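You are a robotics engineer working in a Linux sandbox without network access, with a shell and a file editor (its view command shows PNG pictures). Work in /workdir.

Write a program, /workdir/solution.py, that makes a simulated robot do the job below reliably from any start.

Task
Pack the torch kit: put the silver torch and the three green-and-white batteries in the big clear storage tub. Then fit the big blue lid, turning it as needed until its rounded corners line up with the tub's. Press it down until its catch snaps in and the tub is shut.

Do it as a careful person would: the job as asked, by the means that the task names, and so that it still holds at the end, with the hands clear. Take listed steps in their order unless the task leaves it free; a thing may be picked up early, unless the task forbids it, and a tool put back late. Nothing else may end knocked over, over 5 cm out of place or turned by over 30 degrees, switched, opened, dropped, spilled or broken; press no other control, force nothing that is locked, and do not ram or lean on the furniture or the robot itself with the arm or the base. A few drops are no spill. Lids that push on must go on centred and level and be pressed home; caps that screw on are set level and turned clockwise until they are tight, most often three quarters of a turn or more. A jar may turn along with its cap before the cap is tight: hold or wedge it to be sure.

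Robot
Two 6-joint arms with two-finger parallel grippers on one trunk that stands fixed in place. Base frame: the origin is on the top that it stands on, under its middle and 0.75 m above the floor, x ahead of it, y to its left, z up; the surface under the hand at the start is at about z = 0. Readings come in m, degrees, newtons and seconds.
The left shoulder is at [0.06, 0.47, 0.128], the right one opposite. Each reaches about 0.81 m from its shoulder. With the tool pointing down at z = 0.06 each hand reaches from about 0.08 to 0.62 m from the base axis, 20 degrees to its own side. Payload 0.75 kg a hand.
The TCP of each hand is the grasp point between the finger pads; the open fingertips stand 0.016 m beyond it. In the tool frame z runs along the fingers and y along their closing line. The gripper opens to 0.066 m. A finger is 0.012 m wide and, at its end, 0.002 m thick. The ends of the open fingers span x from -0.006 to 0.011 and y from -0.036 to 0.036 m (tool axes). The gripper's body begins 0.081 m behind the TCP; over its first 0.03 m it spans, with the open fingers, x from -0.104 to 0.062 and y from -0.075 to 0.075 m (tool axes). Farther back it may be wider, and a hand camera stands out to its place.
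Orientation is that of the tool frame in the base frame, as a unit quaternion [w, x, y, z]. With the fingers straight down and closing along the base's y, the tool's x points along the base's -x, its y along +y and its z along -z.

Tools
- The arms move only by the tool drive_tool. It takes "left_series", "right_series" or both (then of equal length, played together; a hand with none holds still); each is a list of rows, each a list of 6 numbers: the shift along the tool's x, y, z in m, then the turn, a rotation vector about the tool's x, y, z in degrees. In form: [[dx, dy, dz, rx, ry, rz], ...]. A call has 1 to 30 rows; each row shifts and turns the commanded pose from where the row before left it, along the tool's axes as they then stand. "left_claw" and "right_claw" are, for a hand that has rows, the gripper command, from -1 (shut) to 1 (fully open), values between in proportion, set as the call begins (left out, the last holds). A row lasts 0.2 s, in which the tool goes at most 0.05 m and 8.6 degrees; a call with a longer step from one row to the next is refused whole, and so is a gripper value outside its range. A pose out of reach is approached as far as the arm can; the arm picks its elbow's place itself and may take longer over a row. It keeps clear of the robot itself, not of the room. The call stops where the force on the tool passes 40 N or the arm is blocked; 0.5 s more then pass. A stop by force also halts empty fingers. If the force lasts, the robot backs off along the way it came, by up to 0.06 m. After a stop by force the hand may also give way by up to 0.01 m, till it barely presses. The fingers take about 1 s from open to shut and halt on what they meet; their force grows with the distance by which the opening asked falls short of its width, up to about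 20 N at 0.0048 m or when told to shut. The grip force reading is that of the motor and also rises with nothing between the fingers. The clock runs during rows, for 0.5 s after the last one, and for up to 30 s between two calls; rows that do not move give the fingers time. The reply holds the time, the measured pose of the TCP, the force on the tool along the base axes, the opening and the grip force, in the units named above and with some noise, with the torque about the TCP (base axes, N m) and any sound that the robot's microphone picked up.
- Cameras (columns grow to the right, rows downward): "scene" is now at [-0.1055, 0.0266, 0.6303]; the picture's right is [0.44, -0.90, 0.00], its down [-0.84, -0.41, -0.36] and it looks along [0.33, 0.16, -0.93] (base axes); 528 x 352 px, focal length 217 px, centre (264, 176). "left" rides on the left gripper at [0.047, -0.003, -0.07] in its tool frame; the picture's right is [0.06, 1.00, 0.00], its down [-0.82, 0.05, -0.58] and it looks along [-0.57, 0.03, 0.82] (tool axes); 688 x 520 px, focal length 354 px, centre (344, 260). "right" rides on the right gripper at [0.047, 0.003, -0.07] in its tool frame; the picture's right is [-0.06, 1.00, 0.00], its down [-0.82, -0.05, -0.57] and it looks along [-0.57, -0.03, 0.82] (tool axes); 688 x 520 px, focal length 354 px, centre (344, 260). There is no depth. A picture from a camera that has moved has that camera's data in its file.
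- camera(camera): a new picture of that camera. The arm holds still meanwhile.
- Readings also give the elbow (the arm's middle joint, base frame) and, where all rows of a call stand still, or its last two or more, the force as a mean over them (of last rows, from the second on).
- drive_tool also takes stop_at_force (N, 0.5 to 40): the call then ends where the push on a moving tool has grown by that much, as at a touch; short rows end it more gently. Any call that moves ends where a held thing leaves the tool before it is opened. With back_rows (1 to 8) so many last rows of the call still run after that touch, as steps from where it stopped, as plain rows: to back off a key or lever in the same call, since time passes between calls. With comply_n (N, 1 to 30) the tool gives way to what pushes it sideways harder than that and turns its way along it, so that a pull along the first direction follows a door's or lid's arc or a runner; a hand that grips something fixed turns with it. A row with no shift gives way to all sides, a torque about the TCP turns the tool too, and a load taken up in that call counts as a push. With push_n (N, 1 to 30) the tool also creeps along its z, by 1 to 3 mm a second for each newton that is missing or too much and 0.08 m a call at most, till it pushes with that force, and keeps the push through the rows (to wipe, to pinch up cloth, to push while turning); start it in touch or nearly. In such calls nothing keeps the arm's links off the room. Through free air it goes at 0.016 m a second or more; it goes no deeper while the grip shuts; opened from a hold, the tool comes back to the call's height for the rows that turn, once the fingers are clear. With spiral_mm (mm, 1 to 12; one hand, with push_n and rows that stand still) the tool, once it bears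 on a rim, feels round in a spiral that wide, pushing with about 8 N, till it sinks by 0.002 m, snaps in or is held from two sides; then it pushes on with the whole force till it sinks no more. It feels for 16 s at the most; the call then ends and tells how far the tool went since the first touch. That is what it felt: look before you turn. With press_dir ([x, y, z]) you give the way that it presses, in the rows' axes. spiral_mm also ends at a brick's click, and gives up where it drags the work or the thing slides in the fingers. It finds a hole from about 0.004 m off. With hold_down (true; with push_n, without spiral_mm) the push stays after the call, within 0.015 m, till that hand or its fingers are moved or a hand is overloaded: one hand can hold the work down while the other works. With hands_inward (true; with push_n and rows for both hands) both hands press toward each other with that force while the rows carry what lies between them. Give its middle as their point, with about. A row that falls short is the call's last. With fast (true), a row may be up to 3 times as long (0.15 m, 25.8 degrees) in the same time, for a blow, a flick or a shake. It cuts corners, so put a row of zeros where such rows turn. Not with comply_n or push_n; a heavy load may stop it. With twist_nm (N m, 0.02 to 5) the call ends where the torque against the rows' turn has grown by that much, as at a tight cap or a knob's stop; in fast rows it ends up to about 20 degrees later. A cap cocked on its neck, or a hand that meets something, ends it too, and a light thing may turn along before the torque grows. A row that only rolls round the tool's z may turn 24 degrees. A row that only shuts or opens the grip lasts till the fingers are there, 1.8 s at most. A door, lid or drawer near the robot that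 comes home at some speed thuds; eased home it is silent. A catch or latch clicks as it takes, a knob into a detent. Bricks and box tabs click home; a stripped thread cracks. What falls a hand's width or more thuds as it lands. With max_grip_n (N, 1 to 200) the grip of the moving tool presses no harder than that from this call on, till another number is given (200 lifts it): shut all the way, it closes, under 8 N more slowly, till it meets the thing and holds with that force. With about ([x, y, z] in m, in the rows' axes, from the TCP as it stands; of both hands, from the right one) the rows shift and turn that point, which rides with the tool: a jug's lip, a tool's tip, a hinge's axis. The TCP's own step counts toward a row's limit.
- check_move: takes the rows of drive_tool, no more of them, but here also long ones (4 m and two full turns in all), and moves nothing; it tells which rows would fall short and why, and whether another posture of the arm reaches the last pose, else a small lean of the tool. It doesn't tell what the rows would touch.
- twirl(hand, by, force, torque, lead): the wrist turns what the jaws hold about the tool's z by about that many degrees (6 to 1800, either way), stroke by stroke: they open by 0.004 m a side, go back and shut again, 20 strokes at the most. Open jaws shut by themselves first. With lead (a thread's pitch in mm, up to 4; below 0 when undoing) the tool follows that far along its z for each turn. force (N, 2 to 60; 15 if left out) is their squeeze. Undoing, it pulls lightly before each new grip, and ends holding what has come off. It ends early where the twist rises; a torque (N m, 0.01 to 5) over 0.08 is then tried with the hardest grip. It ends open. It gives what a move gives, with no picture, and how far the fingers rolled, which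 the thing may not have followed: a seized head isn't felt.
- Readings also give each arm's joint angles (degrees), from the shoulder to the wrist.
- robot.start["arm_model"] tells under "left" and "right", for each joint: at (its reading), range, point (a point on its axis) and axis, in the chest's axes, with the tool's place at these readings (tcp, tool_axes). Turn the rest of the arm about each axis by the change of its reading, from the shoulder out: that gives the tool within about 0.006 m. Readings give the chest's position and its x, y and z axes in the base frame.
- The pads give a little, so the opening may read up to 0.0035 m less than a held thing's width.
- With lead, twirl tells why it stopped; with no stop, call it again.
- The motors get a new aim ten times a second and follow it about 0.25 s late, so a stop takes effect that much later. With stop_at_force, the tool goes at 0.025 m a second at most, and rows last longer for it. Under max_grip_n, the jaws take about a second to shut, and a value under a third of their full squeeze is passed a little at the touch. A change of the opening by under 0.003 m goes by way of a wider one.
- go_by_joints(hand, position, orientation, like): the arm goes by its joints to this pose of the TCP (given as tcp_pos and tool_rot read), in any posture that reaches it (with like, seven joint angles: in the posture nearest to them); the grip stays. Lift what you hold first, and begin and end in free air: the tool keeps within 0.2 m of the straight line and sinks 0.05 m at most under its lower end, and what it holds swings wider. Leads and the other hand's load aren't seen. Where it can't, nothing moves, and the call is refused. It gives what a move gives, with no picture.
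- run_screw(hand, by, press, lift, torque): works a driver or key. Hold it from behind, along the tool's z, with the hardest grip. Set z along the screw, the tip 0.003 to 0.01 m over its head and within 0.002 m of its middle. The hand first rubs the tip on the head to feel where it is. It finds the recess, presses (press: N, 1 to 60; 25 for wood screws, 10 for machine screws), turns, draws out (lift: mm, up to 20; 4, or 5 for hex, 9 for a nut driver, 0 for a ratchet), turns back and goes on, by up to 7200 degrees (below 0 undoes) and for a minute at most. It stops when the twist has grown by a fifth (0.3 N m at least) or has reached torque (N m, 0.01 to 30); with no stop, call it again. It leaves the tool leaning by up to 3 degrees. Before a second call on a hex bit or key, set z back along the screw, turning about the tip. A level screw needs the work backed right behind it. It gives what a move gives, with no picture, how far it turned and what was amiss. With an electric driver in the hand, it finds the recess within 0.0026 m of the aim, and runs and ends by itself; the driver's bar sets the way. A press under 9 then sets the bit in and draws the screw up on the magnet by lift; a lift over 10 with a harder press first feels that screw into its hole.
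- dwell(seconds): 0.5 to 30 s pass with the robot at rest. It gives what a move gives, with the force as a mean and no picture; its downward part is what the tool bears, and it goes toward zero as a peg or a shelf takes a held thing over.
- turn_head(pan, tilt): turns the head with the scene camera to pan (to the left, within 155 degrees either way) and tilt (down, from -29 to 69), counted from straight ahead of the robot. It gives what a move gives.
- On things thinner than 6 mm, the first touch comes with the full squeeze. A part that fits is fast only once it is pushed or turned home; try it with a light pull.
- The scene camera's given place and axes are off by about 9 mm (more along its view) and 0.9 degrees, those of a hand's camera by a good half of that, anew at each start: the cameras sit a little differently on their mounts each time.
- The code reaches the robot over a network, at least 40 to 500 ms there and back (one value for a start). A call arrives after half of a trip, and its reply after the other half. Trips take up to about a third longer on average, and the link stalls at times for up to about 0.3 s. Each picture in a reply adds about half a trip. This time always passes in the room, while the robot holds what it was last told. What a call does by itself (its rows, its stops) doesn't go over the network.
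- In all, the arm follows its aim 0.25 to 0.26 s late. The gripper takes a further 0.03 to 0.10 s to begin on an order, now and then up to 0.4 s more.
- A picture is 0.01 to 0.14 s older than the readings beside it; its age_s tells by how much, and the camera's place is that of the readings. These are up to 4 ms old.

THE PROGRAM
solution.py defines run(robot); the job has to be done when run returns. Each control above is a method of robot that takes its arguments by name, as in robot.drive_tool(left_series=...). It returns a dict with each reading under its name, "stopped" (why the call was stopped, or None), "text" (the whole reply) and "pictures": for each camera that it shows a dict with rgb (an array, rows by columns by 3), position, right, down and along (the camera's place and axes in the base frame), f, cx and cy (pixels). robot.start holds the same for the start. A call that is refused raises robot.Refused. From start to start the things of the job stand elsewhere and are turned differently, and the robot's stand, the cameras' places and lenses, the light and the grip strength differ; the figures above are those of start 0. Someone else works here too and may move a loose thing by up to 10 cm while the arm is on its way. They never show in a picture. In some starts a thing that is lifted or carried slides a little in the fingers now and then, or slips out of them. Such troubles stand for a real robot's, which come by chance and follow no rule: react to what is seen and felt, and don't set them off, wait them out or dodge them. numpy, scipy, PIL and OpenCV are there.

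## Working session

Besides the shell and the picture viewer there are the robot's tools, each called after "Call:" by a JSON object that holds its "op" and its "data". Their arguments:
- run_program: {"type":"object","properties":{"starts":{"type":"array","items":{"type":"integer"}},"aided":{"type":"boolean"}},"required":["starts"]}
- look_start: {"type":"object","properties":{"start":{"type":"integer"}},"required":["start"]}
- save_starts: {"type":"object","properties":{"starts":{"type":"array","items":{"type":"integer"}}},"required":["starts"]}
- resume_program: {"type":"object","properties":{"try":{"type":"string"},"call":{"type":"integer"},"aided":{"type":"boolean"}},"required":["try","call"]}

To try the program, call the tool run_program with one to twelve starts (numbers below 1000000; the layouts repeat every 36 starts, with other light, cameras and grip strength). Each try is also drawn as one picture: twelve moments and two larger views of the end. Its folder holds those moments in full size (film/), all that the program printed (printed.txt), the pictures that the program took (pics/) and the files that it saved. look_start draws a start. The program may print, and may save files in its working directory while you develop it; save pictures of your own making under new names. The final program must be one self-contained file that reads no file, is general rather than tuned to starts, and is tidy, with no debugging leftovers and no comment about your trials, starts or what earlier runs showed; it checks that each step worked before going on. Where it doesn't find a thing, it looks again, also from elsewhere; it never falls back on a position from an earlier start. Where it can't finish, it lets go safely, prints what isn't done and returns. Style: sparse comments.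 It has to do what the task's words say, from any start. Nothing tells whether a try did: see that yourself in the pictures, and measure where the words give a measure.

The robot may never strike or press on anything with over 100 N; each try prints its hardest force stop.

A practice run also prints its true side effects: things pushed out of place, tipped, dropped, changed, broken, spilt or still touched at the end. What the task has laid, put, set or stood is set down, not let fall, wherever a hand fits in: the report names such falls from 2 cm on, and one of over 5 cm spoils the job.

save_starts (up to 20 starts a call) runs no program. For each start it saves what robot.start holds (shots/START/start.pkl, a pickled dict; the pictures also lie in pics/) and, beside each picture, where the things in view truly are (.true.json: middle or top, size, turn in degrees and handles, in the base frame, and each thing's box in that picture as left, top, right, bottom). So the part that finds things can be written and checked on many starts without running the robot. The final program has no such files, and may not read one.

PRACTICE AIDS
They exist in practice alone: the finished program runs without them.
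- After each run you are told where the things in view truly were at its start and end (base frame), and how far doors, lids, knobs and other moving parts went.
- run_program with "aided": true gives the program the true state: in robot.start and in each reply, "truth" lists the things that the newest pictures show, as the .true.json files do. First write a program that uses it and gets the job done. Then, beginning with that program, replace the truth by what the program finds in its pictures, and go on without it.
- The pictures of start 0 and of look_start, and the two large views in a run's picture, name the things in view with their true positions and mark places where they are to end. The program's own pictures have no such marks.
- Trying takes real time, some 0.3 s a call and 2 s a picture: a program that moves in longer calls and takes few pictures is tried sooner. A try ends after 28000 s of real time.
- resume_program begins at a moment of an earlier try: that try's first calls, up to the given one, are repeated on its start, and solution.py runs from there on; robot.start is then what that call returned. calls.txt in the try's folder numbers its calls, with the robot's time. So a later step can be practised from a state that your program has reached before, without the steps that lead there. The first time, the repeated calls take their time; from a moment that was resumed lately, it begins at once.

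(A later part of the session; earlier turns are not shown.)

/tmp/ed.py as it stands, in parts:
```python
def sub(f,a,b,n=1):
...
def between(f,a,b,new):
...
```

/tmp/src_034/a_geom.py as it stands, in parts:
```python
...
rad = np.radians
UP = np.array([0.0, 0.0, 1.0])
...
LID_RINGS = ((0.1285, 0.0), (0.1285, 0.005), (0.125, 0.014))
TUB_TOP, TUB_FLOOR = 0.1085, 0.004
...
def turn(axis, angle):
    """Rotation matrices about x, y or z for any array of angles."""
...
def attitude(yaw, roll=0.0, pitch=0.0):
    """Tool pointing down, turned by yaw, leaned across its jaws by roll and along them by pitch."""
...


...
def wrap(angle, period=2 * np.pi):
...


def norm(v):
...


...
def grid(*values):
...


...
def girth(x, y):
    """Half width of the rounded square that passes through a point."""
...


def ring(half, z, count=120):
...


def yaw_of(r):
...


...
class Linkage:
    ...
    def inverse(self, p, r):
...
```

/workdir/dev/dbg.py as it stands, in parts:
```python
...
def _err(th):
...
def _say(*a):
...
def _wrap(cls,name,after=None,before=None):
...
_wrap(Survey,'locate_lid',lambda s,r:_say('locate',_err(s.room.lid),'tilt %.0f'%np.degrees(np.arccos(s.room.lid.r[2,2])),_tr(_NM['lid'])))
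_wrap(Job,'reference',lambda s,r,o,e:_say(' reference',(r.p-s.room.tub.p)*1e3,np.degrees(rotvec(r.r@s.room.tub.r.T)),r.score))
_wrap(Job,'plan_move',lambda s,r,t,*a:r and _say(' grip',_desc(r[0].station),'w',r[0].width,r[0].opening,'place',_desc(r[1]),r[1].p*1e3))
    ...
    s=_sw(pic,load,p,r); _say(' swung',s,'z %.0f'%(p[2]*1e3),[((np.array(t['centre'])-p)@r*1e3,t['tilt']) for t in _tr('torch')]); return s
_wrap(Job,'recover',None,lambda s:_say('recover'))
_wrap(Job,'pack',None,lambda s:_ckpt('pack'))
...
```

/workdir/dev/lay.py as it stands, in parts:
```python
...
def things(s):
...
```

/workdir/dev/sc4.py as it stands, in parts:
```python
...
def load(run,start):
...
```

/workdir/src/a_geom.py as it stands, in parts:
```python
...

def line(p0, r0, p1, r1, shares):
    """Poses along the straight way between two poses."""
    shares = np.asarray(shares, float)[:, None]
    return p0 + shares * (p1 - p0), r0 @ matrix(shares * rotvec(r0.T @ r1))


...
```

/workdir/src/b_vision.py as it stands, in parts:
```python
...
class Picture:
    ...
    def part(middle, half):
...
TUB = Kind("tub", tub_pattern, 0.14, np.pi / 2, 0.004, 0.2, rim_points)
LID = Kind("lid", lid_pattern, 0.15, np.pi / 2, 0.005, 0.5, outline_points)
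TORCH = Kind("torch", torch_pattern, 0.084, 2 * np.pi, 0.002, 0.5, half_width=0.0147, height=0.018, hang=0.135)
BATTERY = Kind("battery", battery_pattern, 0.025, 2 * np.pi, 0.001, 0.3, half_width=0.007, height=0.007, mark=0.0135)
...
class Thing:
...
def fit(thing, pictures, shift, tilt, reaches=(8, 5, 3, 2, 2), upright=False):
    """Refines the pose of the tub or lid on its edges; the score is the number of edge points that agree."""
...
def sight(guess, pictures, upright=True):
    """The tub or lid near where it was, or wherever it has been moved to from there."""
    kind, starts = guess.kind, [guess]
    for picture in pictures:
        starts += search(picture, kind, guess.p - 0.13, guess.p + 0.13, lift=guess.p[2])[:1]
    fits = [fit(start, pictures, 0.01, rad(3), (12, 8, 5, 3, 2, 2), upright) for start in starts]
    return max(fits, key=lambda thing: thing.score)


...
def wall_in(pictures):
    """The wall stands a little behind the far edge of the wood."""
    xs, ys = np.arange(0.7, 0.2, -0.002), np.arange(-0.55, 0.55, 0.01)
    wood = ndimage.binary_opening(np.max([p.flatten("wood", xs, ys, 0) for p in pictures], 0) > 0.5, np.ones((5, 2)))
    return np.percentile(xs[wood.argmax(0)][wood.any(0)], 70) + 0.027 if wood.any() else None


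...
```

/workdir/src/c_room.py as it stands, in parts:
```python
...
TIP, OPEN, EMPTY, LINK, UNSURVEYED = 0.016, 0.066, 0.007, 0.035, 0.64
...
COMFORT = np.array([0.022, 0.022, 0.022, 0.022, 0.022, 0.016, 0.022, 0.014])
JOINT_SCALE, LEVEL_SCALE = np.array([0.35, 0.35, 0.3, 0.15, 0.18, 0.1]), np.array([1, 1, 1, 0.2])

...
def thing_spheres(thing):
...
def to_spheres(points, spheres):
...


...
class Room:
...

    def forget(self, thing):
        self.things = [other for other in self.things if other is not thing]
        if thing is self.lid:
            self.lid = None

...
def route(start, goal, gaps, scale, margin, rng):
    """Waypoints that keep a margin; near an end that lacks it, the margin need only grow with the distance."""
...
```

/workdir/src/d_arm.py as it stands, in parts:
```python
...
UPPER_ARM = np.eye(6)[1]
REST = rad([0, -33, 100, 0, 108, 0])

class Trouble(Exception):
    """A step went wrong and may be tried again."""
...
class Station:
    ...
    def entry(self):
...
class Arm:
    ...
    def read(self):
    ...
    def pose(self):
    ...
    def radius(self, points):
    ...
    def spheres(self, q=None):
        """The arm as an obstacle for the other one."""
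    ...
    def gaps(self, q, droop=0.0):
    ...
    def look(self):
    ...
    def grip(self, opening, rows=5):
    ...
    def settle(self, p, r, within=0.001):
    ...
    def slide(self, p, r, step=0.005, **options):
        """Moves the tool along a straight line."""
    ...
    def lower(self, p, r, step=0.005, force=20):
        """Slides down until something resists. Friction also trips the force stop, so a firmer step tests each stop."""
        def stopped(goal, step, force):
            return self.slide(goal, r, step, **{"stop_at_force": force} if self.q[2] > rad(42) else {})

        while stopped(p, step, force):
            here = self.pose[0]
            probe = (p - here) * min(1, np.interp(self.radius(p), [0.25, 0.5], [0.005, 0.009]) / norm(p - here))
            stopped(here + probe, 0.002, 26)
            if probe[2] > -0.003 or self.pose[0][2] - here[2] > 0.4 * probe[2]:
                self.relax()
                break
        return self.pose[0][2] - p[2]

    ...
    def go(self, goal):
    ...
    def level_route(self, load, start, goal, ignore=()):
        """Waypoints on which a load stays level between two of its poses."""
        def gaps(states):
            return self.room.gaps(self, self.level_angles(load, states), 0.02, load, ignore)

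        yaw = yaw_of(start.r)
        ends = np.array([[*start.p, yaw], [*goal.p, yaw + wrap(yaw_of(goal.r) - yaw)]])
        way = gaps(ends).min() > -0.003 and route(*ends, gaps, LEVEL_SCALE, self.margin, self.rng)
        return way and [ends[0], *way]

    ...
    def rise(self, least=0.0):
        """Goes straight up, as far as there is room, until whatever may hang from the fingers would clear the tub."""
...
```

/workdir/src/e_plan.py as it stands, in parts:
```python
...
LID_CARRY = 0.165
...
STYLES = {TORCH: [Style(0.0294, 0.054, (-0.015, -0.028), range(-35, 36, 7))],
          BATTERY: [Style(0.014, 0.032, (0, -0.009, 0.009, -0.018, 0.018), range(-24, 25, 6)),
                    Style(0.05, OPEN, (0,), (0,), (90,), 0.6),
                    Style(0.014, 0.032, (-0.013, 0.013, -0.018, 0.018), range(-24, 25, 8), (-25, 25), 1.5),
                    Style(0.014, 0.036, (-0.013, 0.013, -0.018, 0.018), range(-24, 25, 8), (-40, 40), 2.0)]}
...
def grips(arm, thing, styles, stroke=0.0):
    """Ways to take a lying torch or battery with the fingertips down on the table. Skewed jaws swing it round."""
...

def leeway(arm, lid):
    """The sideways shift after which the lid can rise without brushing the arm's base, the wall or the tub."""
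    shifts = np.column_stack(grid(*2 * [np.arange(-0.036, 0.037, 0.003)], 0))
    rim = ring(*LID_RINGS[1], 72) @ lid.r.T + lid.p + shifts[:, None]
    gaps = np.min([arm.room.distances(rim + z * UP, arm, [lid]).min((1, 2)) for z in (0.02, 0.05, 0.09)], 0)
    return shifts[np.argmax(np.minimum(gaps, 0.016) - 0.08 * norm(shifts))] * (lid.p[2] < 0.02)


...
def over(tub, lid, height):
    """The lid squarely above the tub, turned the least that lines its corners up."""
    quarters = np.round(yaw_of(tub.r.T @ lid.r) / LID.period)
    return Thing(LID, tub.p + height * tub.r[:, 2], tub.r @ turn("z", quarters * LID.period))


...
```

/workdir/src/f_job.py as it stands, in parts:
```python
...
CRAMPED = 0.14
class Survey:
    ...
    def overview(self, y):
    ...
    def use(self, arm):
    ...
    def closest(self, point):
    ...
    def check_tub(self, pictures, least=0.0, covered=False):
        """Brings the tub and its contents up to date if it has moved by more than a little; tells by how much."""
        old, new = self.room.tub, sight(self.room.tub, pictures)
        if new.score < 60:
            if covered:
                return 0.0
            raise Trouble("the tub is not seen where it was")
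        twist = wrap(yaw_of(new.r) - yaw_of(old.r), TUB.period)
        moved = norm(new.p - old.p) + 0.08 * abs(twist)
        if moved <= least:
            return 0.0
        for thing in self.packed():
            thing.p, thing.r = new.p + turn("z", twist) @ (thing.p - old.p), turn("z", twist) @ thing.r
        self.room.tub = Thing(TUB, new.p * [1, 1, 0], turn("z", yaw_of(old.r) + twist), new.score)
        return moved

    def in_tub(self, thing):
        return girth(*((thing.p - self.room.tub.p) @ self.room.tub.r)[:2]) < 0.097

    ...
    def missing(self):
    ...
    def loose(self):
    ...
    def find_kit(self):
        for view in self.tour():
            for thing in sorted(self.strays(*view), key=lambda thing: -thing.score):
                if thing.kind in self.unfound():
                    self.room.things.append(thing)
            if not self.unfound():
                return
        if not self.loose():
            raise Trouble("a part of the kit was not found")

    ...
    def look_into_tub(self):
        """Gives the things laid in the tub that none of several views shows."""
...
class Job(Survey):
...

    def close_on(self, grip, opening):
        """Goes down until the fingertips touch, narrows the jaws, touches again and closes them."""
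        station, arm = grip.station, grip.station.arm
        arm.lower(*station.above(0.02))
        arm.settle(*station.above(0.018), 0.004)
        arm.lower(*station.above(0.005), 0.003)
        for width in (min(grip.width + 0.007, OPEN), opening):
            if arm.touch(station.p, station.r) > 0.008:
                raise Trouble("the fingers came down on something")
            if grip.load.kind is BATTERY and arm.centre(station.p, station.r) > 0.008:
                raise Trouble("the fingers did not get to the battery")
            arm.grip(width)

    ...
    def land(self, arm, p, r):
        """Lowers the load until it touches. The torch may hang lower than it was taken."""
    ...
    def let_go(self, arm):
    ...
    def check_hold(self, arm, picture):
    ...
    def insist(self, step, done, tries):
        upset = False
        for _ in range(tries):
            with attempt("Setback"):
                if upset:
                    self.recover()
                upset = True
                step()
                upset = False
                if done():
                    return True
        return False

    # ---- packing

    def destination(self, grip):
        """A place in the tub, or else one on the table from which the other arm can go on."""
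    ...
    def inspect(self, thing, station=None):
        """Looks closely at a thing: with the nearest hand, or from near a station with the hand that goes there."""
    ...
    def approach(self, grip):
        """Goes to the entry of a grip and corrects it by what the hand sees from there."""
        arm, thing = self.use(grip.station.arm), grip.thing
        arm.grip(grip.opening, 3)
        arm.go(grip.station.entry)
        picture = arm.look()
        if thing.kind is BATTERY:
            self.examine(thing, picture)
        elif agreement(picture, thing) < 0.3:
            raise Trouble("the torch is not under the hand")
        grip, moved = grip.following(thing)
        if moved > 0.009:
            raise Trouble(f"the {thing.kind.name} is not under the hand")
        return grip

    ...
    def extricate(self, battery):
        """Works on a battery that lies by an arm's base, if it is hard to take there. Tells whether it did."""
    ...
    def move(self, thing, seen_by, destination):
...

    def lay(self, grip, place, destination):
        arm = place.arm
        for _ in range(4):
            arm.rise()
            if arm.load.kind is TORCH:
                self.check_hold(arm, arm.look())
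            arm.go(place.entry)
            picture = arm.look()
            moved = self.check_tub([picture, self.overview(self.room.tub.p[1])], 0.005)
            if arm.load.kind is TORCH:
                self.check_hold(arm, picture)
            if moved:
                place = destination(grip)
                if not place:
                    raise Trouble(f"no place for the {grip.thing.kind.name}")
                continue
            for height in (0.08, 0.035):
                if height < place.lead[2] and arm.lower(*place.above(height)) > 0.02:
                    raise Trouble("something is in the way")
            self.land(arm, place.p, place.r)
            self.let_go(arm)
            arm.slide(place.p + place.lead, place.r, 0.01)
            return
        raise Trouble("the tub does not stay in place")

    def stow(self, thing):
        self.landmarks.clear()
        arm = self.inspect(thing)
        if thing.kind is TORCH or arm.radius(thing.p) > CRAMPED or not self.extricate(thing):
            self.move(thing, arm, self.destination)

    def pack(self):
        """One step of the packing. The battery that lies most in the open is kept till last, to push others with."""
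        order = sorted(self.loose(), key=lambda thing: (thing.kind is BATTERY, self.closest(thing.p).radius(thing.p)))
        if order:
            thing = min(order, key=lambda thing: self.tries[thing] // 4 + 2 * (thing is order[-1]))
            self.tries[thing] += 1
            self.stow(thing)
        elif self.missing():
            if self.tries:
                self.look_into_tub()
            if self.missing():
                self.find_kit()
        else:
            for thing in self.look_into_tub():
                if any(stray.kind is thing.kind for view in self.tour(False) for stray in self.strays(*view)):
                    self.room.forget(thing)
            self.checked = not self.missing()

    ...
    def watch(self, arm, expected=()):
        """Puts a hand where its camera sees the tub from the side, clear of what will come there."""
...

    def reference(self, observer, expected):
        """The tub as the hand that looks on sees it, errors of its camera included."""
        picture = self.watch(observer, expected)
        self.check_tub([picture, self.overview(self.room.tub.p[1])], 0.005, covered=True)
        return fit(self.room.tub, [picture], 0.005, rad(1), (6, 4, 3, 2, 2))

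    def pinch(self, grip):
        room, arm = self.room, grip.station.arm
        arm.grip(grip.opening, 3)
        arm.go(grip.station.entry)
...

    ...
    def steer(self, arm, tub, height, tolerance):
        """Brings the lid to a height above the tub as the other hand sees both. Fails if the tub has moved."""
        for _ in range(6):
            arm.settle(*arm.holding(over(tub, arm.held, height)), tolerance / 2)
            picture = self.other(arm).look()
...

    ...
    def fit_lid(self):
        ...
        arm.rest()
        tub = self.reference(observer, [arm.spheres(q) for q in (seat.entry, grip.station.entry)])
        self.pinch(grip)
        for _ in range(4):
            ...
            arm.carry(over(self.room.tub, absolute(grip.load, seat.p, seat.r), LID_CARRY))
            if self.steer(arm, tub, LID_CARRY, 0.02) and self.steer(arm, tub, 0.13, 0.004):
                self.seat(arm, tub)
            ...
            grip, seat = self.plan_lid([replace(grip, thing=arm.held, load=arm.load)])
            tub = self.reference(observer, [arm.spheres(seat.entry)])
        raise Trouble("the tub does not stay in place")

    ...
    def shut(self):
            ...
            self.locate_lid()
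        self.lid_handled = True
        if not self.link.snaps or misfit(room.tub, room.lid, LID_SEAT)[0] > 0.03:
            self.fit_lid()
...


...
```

```bash
cd /workdir; grep "misfit\|laid\|reference" runs/033_start34/log.txt | tail -18 | cut -c1-170;  grep "misfit\|laid\|reference" runs/034_start24/log.txt | tail -22 | cut -c1-170
```

```text
[ 782 #313]  reference [-0.6  1.1 -0.7] [ 0.3 -0.   0.8] 250.0
[ 831 #339]  misfit 0.165 [ 8.3 11.4] seen [  4.1  -7.8 159.3] tw [-0.9  2.6  0.5] sc 64/250 TRUE [  4.  -5. 160.] yaw 0 tilt 3
[ 834 #343]  misfit 0.13 [3.2 1.7] seen [ -1.5   1.7 131.1] tw [ 0.1 -0.3 -0.5] sc 81/250 TRUE [ -2.   2. 131.] yaw 0 tilt 0
[ 839 #348]  misfit 0.113 [2.6 3. ] seen [ -1.2   1.5 114.8] tw [0.6 0.1 0.4] sc 95/250 TRUE [ -1.   2. 115.] yaw 0 tilt 0
[ 844 #353]  misfit 0.113 [1.3 1.7] seen [  0.7  -1.6 114.2] tw [ 0.2 -0.2 -0.1] sc 96/250 TRUE [  1.  -1. 114.] yaw 0 tilt 0
[ 855 #362]  laid pos-plan [ 0.5 -2.6  0.3] lean 22 F [-2.1, -8.9, 0.1]
[ 859 #368]  misfit 0.113 [0.9 9.7] seen [  0.3  -1.3 116.1] tw [ 0.5 -3.1 -0.2] sc 91/250 TRUE [  0.   1. 116.] yaw 0 tilt 3
[ 864 #373]  misfit 0.113 [1.3 2.1] seen [  0.2   0.5 111.3] tw [ 0.   0.1 -0.1] sc 99/250 TRUE [  1.   3. 111.] yaw 0 tilt 0
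[ 872 #380]  laid pos-plan [ 1.   0.4 -0.9] lean 19 F [-2.9, -8.8, 7.2]
[ 877 #386]  misfit 0.113 [ 1.9 11.2] seen [ -1.2  -1.8 118.8] tw [ 0.2 -2.6 -0.6] sc 92/250 TRUE [ -4.  -1. 119.] yaw 0 tilt 3
[ 881 #391]  misfit 0.113 [0.7 0.5] seen [  0.1  -1.1 112.9] tw [-0.   0.2  0.4] sc 97/250 TRUE [ -2.   0. 113.] yaw 0 tilt 0
[ 892 #400]  laid pos-plan [ 0.2 -0.2  0. ] lean 18 F [-2.1, -10.9, -1.6]
[ 897 #406]  misfit 0.113 [1.1 8.8] seen [ -0.8  -1.3 117.1] tw [ 0.3 -2.2 -0.4] sc 90/250 TRUE [ -2.   0. 117.] yaw 0 tilt 2
[ 901 #411]  misfit 0.113 [1.7 0.9] seen [  1.3  -1.2 112.8] tw [-0.2 -0.2  0.4] sc 94/250 TRUE [  0.   1. 113.] yaw 0 tilt 1
[ 906 #416]  misfit 0.113 [0.7 1.4] seen [  0.5  -0.9 114.1] tw [ 0.  -0.1 -0.1] sc 96/250 TRUE [  0.   1. 114.] yaw 0 tilt 0
[ 914 #423]  laid pos-plan [ 0.1  0.9 -0.7] lean 17 F [-3.8, -9.1, 4.2]
[ 919 #427]  misfit 0.1 [2.9 1.7] seen [-2.2  0.9 99.3] tw [0.5 0.  0.9] sc 97/173 TRUE [  0.   0. 100.] yaw 0 tilt 0
[ 947 #440]  misfit 0.1 [4.8 0.9] seen [ -1.9   3.9 100.2] tw [-0.3  0.2  0.8] sc 70/173 TRUE [  0.   0. 100.] yaw 0 tilt 0
[ 483 #190]  reference [-0.9 -0.7 -2. ] [ 0.5 -0.2 -0.3] 253.0
[ 534 #215]  misfit 0.165 [6.4 1.8] seen [ -5.2   2.5 166.2] tw [ 0.1 -0.3 -0.6] sc 60/253 TRUE [ -5.   3. 166.] yaw -1 tilt 0
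[ 537 #220]  misfit 0.13 [0.6 0.5] seen [  0.1  -1.  129.9] tw [-0.2 -0.1  0.1] sc 73/253 TRUE [  0.  -1. 129.] yaw 0 tilt 0
[ 542 #225]  misfit 0.113 [1.5 2.4] seen [  0.4  -2.  111.1] tw [-0.3  0.1 -0.3] sc 80/253 TRUE [  0.  -2. 111.] yaw -1 tilt 0
[ 547 #230]  misfit 0.113 [2.2 1. ] seen [  0.5  -2.8 112.4] tw [-0.2  0.  -0.2] sc 78/253 TRUE [  1.  -2. 112.] yaw 0 tilt 0
[ 552 #235]  misfit 0.113 [1.6 1.1] seen [  1.1  -1.6 112.5] tw [-0.3 -0.2 -0. ] sc 78/253 TRUE [  1.  -1. 112.] yaw 0 tilt 0
[ 556 #240]  misfit 0.113 [2.5 0.2] seen [  1.   -2.9 113. ] tw [-0.   0.1 -0.2] sc 78/253 TRUE [  1.  -3. 112.] yaw 0 tilt 0
[ 561 #245]  misfit 0.113 [0.5 1.5] seen [ -0.8  -0.9 112. ] tw [-0.2 -0.1  0.1] sc 80/253 TRUE [ -1.   0. 111.] yaw 0 tilt 0
[ 569 #252]  laid pos-plan [ 1.7 -0.1  0.5] lean 30 F [-5.3, -12.1, 0.8]
[ 574 #258]  misfit 0.113 [1.8 4.2] seen [  0.5   0.5 115. ] tw [ 0.1 -1.  -0.2] sc 78/253 TRUE [ -1.   0. 114.] yaw 0 tilt 1
[ 578 #263]  misfit 0.113 [1. 2.] seen [  0.1  -0.1 114.3] tw [ 0.3  0.  -0.1] sc 78/253 TRUE [ -1.   0. 114.] yaw 0 tilt 0
[ 587 #270]  laid pos-plan [ 0.8  3.  -0.3] lean 30 F [-5.4, -11.8, 5.5]
[ 591 #276]  misfit 0.113 [1.1 6. ] seen [ -1.3  -0.4 116.4] tw [1.3 0.1 0.1] sc 78/253 TRUE [ -1.   0. 116.] yaw 0 tilt 1
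[ 596 #281]  misfit 0.113 [1.9 1. ] seen [ -2.   -0.2 112.4] tw [-0.2  0.1  0.4] sc 81/253 TRUE [ -2.   0. 112.] yaw 0 tilt 0
[ 601 #286]  misfit 0.113 [1.7 1.6] seen [ -1.9  -0.9 112.5] tw [-0.5 -0.3  0.3] sc 79/253 TRUE [ -2.  -1. 112.] yaw 0 tilt 1
[ 603 #289]  misfit 0.113 [0.2 0.6] seen [ -0.3  -1.1 112.8] tw [ 0.2  0.2 -0.2] sc 78/253 TRUE [  0.  -1. 112.] yaw 0 tilt 0
[ 612 #296]  laid pos-plan [3.1 0.5 0.1] lean 29 F [-1.8, -3.0, 5.8]
[ 616 #302]  misfit 0.113 [2.7 1.2] seen [  2.   -0.2 113.4] tw [-0.3 -0.2 -0.5] sc 78/253 TRUE [  0.   2. 113.] yaw -1 tilt 0
[ 621 #307]  misfit 0.113 [0.4 1.8] seen [ -0.4  -0.6 114.3] tw [ 0.2 -0.1  0. ] sc 79/253 TRUE [ -3.   2. 114.] yaw 0 tilt 0
[ 627 #312]  laid pos-plan [1.9 2.  0.1] lean 29 F [-3.5, -10.3, 4.4]
[ 631 #316]  misfit 0.1 [2.5 2.5] seen [ 0.9  2.3 98.8] tw [ 0.5 -0.4 -0.1] sc 84/85 TRUE [  0.   0. 100.] yaw 0 tilt 0
[ 670 #329]  misfit 0.1 [6.1 1.9] seen [  4.   -4.4 100.9] tw [-0.3  0.4 -0.3] sc 69/85 TRUE [ 0.  0. 99.] yaw 0 tilt 0
```

```bash
cd /workdir; rm -rf /tmp/src_037; cp -r src /tmp/src_037; cat > /tmp/e2.py <<'EOF'
exec(open('/tmp/ed.py').read())
sub(B,'''    return max(fits, key=lambda thing: thing.score)
''','''    best = max(fits, key=lambda thing: thing.score)
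    return replace(best, r=squared(best.r, guess.r))
''')
sub(B,'''70) + 0.027 if''','''70) + 0.024 if''')
sub(A,'''def line(p0''','''def squared(r, like):
    """The axes of a square thing, turned by quarters to come nearest to some others."""
    return r @ turn("z", np.round(yaw_of(r.T @ like) / (np.pi / 2)) * np.pi / 2)


def line(p0''')
sub(e,'''    quarters = np.round(yaw_of(tub.r.T @ lid.r) / LID.period)
    return Thing(LID, tub.p + height * tub.r[:, 2], tub.r @ turn("z", quarters * LID.period))
''','''    return Thing(LID, tub.p + height * tub.r[:, 2], squared(tub.r, lid.r))
''')
sub(f,'''        twist = wrap(yaw_of(new.r) - yaw_of(old.r), TUB.period)
''','''        twist = yaw_of(old.r.T @ new.r)
''')
sub(d,'''if self.q[2] > rad(42) else {})''','''if self.q[2] > STRETCHED else {})''')
sub(d,'''REST = rad(''','''STRETCHED = rad(62)  # With a straighter elbow, the force reading is mostly friction and the arm is soft.
REST = rad(''')
sub(d,'''            here = self.pose[0]
            probe = (p - here) * min(1, np.interp(self.radius(p), [0.25, 0.5], [0.005, 0.009]) / norm(p - here))
''','''            here, least = self.pose[0], np.interp(self.radius(p), [0.25, 0.5], [0.005, 0.009])
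            probe = (p - here) * min(1, np.clip(0.4, least / norm(p - here), 2 * least / norm(p - here)))
''')
sub(d,'''        way = gaps(ends).min() > -0.003 and route(''','''        way = np.delete(gaps(ends), TO_WALL, 1).min() > -0.004 and route(''')
sub(c,'''JOINT_SCALE, LEVEL_SCALE =''','''TO_WALL, TO_TUB = 4, 5
JOINT_SCALE, LEVEL_SCALE =''')
sub(c,'''    def forget(self, thing):''','''    def adopt(self, thing):
        """Adds a thing that was found on the table; parts of it may have been taken for clutter."""
        self.things.append(thing)
        self.clutter = [part[to_spheres(part[:, :3], [thing_spheres(thing)]) > 0.006] for part in self.clutter]

    def forget(self, thing):''')
sub(f,'''                    self.room.things.append(thing)
''','''                    self.room.adopt(thing)
''')
sub(f,'''    def in_tub(self, thing):''','''    def tub_has_gone(self):
        return self.check_tub([self.overview(self.room.tub.p[1])], 0.012, covered=True)

    def in_tub(self, thing):''')
sub(f,'''    def close_on(self, grip, opening):''','''    def enter(self, station):
        """Goes to a station's entry. Beside the tub it stops above the rim first, to see that the tub has stayed."""
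        arm, p = station.arm, station.p + station.lead
        hover = arm.linkage.inverse(p + max(TUB_TOP + 0.04 - p[2], 0) * UP, station.r)
        above, there = arm.gaps(np.array([hover, arm.linkage.inverse(station.p, station.r)]))
        beside = there[TO_TUB] < 0.1
        for q in [hover] * bool(beside and above.min() > 0.012) + [station.entry]:
            arm.go(q)
            if beside and self.tub_has_gone():
                raise Trouble("the tub has been moved")

    def close_on(self, grip, opening):''')
sub(f,'''        arm.go(grip.station.entry)
''','''        self.enter(grip.station)
''',0)
between(f,'''    def lay(self, grip, place, destination):''','''    def stow(self, thing):''','''    def descend(self, place):
        """Brings the load down to just above its place. Tells whether the tub has stayed where it was meanwhile."""
        arm = place.arm
        arm.rise()
        if arm.load.kind is TORCH:
            self.check_hold(arm, arm.look())
        arm.go(place.entry)
        picture = arm.look()
        if self.check_tub([picture, self.overview(self.room.tub.p[1])], 0.005):
            return False
        if arm.load.kind is TORCH:
            self.check_hold(arm, picture)
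        for height in (0.125, 0.08, 0.035):
            if height < place.lead[2] - 0.025:
                short = arm.lower(*place.above(height))
                if height > 0.05 and self.tub_has_gone():
                    return False
                if short > 0.02:
                    raise Trouble("something is in the way")
        return True

    def lay(self, grip, place, destination):
        arm = place.arm
        for _ in range(4):
            if self.descend(place):
                self.land(arm, place.p, place.r)
                self.let_go(arm)
                return arm.slide(place.p + place.lead, place.r, 0.01)
            place = destination(grip)
            if not place:
                raise Trouble(f"no place for the {grip.thing.kind.name}")
        raise Trouble("the tub does not stay in place")

''')
between(f,'''    def stow(self, thing):''','''        elif self.missing():''','''    def cramped(self, thing):
        return thing.kind is BATTERY and self.closest(thing.p).radius(thing.p) < CRAMPED

    def rank(self, thing):
        """The torch goes first, then the batteries by an arm's base, then the others from the easiest on."""
        arm = self.closest(thing.p)
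        if thing.kind is TORCH or self.cramped(thing):
            return arm.radius(thing.p) - 1 - (thing.kind is TORCH)
        return min((grip.station.cost for grip in grips(arm, thing, STYLES[BATTERY])), default=np.inf)

    def stow(self, thing):
        self.landmarks.clear()
        arm = self.inspect(thing)
        if not (self.cramped(thing) and self.extricate(thing)):
            self.move(thing, arm, self.destination)

    def pack(self):
        """One step of the packing. While a battery is cramped, the one most in the open is kept to push it with."""
        order = sorted(self.loose(), key=self.rank)
        if order:
            kept = any(map(self.cramped, order)) and max(order, key=lambda thing: self.closest(thing.p).radius(thing.p)
                                                         * (thing.kind is BATTERY))
            thing = min(order, key=lambda thing: self.tries[thing] // 4 + 2 * (thing is kept))
            self.tries[thing] += 1
            self.stow(thing)
''')
between(f,'''    def reference(self, observer, expected):''','''    def pinch(self, grip):''','''    def reference(self, picture):
        """The tub as the hand that looks on sees it, errors of its camera included."""
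        self.check_tub([picture, self.overview(self.room.tub.p[1])], 0.005, covered=True)
        return fit(self.room.tub, [picture], 0.005, rad(1), (6, 4, 3, 2, 2))

    def make_room(self, least):
        """Draws the open tub a little away from the wall if that leaves less than a gap for the lid."""
        room = self.room
        self.use(None)
        self.check_tub([self.overview(room.tub.p[1])], 0.002)
        gap = room.wall - (ring(*LID_RINGS[0]) @ room.tub.r.T + room.tub.p)[:, 0].max()
        stations = [each for arm in self.arms for each in hooks(arm, room.tub, 0.012 - gap)] if gap < least else []
        if stations:
            station = min(stations, key=lambda station: station.cost)
            arm = station.arm
            arm.grip(0.002, 3)
            arm.go(station.entry)
            arm.lower(station.p, station.r)
            arm.slide(station.p + station.stroke, station.r, 0.003)
            arm.slide(station.p, station.r)
            arm.slide(station.p + station.lead, station.r, 0.008)
            self.look_into_tub()

''')
sub(f,'''        tub = self.reference(observer, [arm.spheres(q) for q in (seat.entry, grip.station.entry)])
''','''        tub = self.reference(self.watch(observer, [arm.spheres(q) for q in (seat.entry, grip.station.entry)]))
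''')
sub(f,'''            tub = self.reference(observer, [arm.spheres(seat.entry)])
''','''            tub = self.reference(self.watch(observer, [arm.spheres(seat.entry)]))
''')
sub(f,'''            if self.steer(arm, tub, LID_CARRY, 0.02)''','''            if tub.score < 120:
                tub = self.reference(observer.look())
            if self.steer(arm, tub, LID_CARRY, 0.02)''')
sub(f,'''        for _ in range(6):
            arm.settle(*arm.holding''','''        for count in range(6):
            arm.settle(*arm.holding''')
sub(f,'''                break
        return True

    def seat(''','''                break
            if count > 1 and max(aside, askew) > 0.008:
                raise Trouble("the lid does not follow the hand")
        return True

    def seat(''')
sub(f,'''        self.lid_handled = True
        if not self.link.snaps or''','''        if norm((room.lid.p - room.tub.p)[:2]) > 0.23:
            self.make_room(0.009 if self.lid_handled else 0.004)
        self.lid_handled = True
        if not self.link.snaps or''')
s=open(e).read()
s=s.replace('''def leeway(arm, lid):''','''def hooks(arm, tub, distance):
    """Ways to draw the tub toward the robot by some distance, with shut fingers low against the inside of its wall."""
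    yaw, lean = grid(rad(np.arange(0, 360, 20)), rad([15, 22]))
    r = turn("y", lean) @ attitude(yaw)
    p = tub.p + [0.019 - 0.107 / girth(*tub.r[0, :2]), 0, 0.06] - TIP * r[..., 2]
    stations = arm.stations(p, r, 0.075 * UP, lean + 3 * arm.radius(p), 0.0)
    return [replace(station, stroke=np.array([-0.014 - distance, 0, 0])) for station in stations]


def leeway(arm, lid):''')
open(e,'w').write(s)
sub(dbg,"lambda s,r,o,e:_say(' reference'","lambda s,r,o:_say(' reference'")
sub(dbg,"_wrap(Job,'recover',None","_wrap(Job,'make_room',lambda s,r,l:_say(' room: wall-tub %.0f'%((s.room.wall-s.room.tub.p[0])*1e3),_err(s.room.tub)))\n_wrap(Job,'recover',None")
EOF
python /tmp/e2.py && ./mk.sh; grep -n "self.enter\|arm.go(" src/f_job.py
```

```text
2161 solution.py
87:                arm.go(postures[-1])
251:            arm.go(q)
306:                arm.go(place.entry)
326:                arm.go(arm.linkage.inverse(p + 0.06 * UP, r))
442:        self.enter(grip.station)
462:        arm.go(shove.entry)
523:        arm.go(place.entry)
625:            arm.go(station.entry)
635:        self.enter(grip.station)
708:        arm.go(station.entry)
```

```bash
cd /workdir && wc -l src/*.py && cat mk.sh && awk 'length>120{print FILENAME": "FNR": "length}' src/*.py; ls runs | tail -15; cat dev/ck.py; cat /tmp/t3.py
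```

```text
  165 src/a_geom.py
  459 src/b_vision.py
  162 src/c_room.py
  314 src/d_arm.py
  192 src/e_plan.py
  743 src/f_job.py
 2035 total
#!/bin/bash
cd /workdir; cat src/*.py > solution.py
if [ "$1" != final ]; then cat dev/dbg.py >> solution.py; if [ -n "$1" ]; then cat $1 >> solution.py; fi; fi
python -c "import solution" && wc -l solution.py
src/d_arm.py: 229: 121
034_start35
034_start5
035_start35
036_start35
037_start16
037_start21
037_start23
037_start27
037_start28
037_start29
037_start31
037_start32
038_start28
039_start28
040_start28
exec(open('dev/off.py').read().split("if __name__")[0])
import types
def from_ckpt(run,n):
    C=pickle.load(open('runs/%s/ckpt.pkl'%run,'rb')); job=Job(types.SimpleNamespace(start=dict(C['start'])))
    c=[c for c in C['ckpt'] if c['n']<=n][-1]
    mk=lambda d:d and Thing({k.name:k for k in (TUB,LID,TORCH,BATTERY)}[d[0]],*d[1:])
    for e in [job.head]+[a.eye for a in job.arms]: e.error=c['errors'][e.name]
    for a,aim in zip(job.arms,c['aims']): a.margin=0.02; setq(a,aim); a.reaches=lambda *a:True
    r=job.room; r.tub,r.lid,r.things,r.clutter,r.wall=mk(c['tub']),mk(c['lid']),[mk(t) for t in c['things']],c['clutter'],c['wall']
    return job
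def gp(x): return ' '.join('%d'%v for v in (x*1e3).round().clip(-99,99))
if __name__=='__main__':
  for a in sys.argv[1:]:
    run,n,x,y=a.split(':'); job=from_ckpt(run,int(n)); L=job.arms[0]; room=job.room; P=np.array([float(x),float(y),7])/1e3
    th=min(room.things,key=lambda t:norm(t.p-P)); th.p=P; print(a,'yaw %d'%np.degrees(yaw_of(th.r)))
    t0=time.time(); w=job.plan_shove(th,[t for t in job.loose() if t.kind is BATTERY and t is not th])
    if w:
        g,S=w; t=absolute(g.load,S.p,S.r); u=S.stroke/norm(S.stroke); sh=np.vstack([np.linspace(0,w,9) for w in (S.lead,S.stroke)])
        print('  shove',desc(g.station),desc(S),'skew %d'%np.degrees(np.arccos(min(1,abs(t.r[:,0]@th.r[:,0])))),(S.p*1e3).round(),(S.stroke*1e3).round(),gp(room.gaps(L,L.linkage.inverse(S.p+sh,S.r),g.width,g.load,[th,g.thing],True).min(0)),'%.0fs'%(time.time()-t0))
    g=job.plan_drag(th)
    if g: print('  grip',desc(g.station),g.opening,gp(room.gaps(L,L.linkage.inverse(g.station.p,g.station.r)[None],g.opening,None,[th],True)[0]))
exec(open("dev/ck.py").read().rsplit("if __name__",1)[0])
job=from_ckpt('037_start31',94); room=job.room; L=job.arms[0]
print([(t.kind.name,(t.p*1e3).round(),int(np.degrees(yaw_of(t.r)))) for t in room.things]); print([(len(c),(c[:,:2].min(0)*1e3).round(),(c[:,:2].max(0)*1e3).round()) for c in room.clutter],room.wall)
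th=min(room.things,key=lambda t:norm(t.p[:2]-[.375,.32])); th.p[:2]=.375,.323
nb=min(room.things,key=lambda t:norm(t.p[:2]-[.375,.257]))
for rm in (0,1):
  if rm: room.forget(nb)
  for st in STYLES[BATTERY]:
    G=sorted(grips(L,th,[st]),key=lambda g:g.station.cost); print(st.opening,st.twists,len(G))
    for g in G[:2]:
        S=g.station; pl=job.destination(g); print('   ',desc(S),gp(room.gaps(L,L.linkage.inverse(S.p,S.r)[None],g.opening,None,[th],True)[0]),pl and desc(pl))
```

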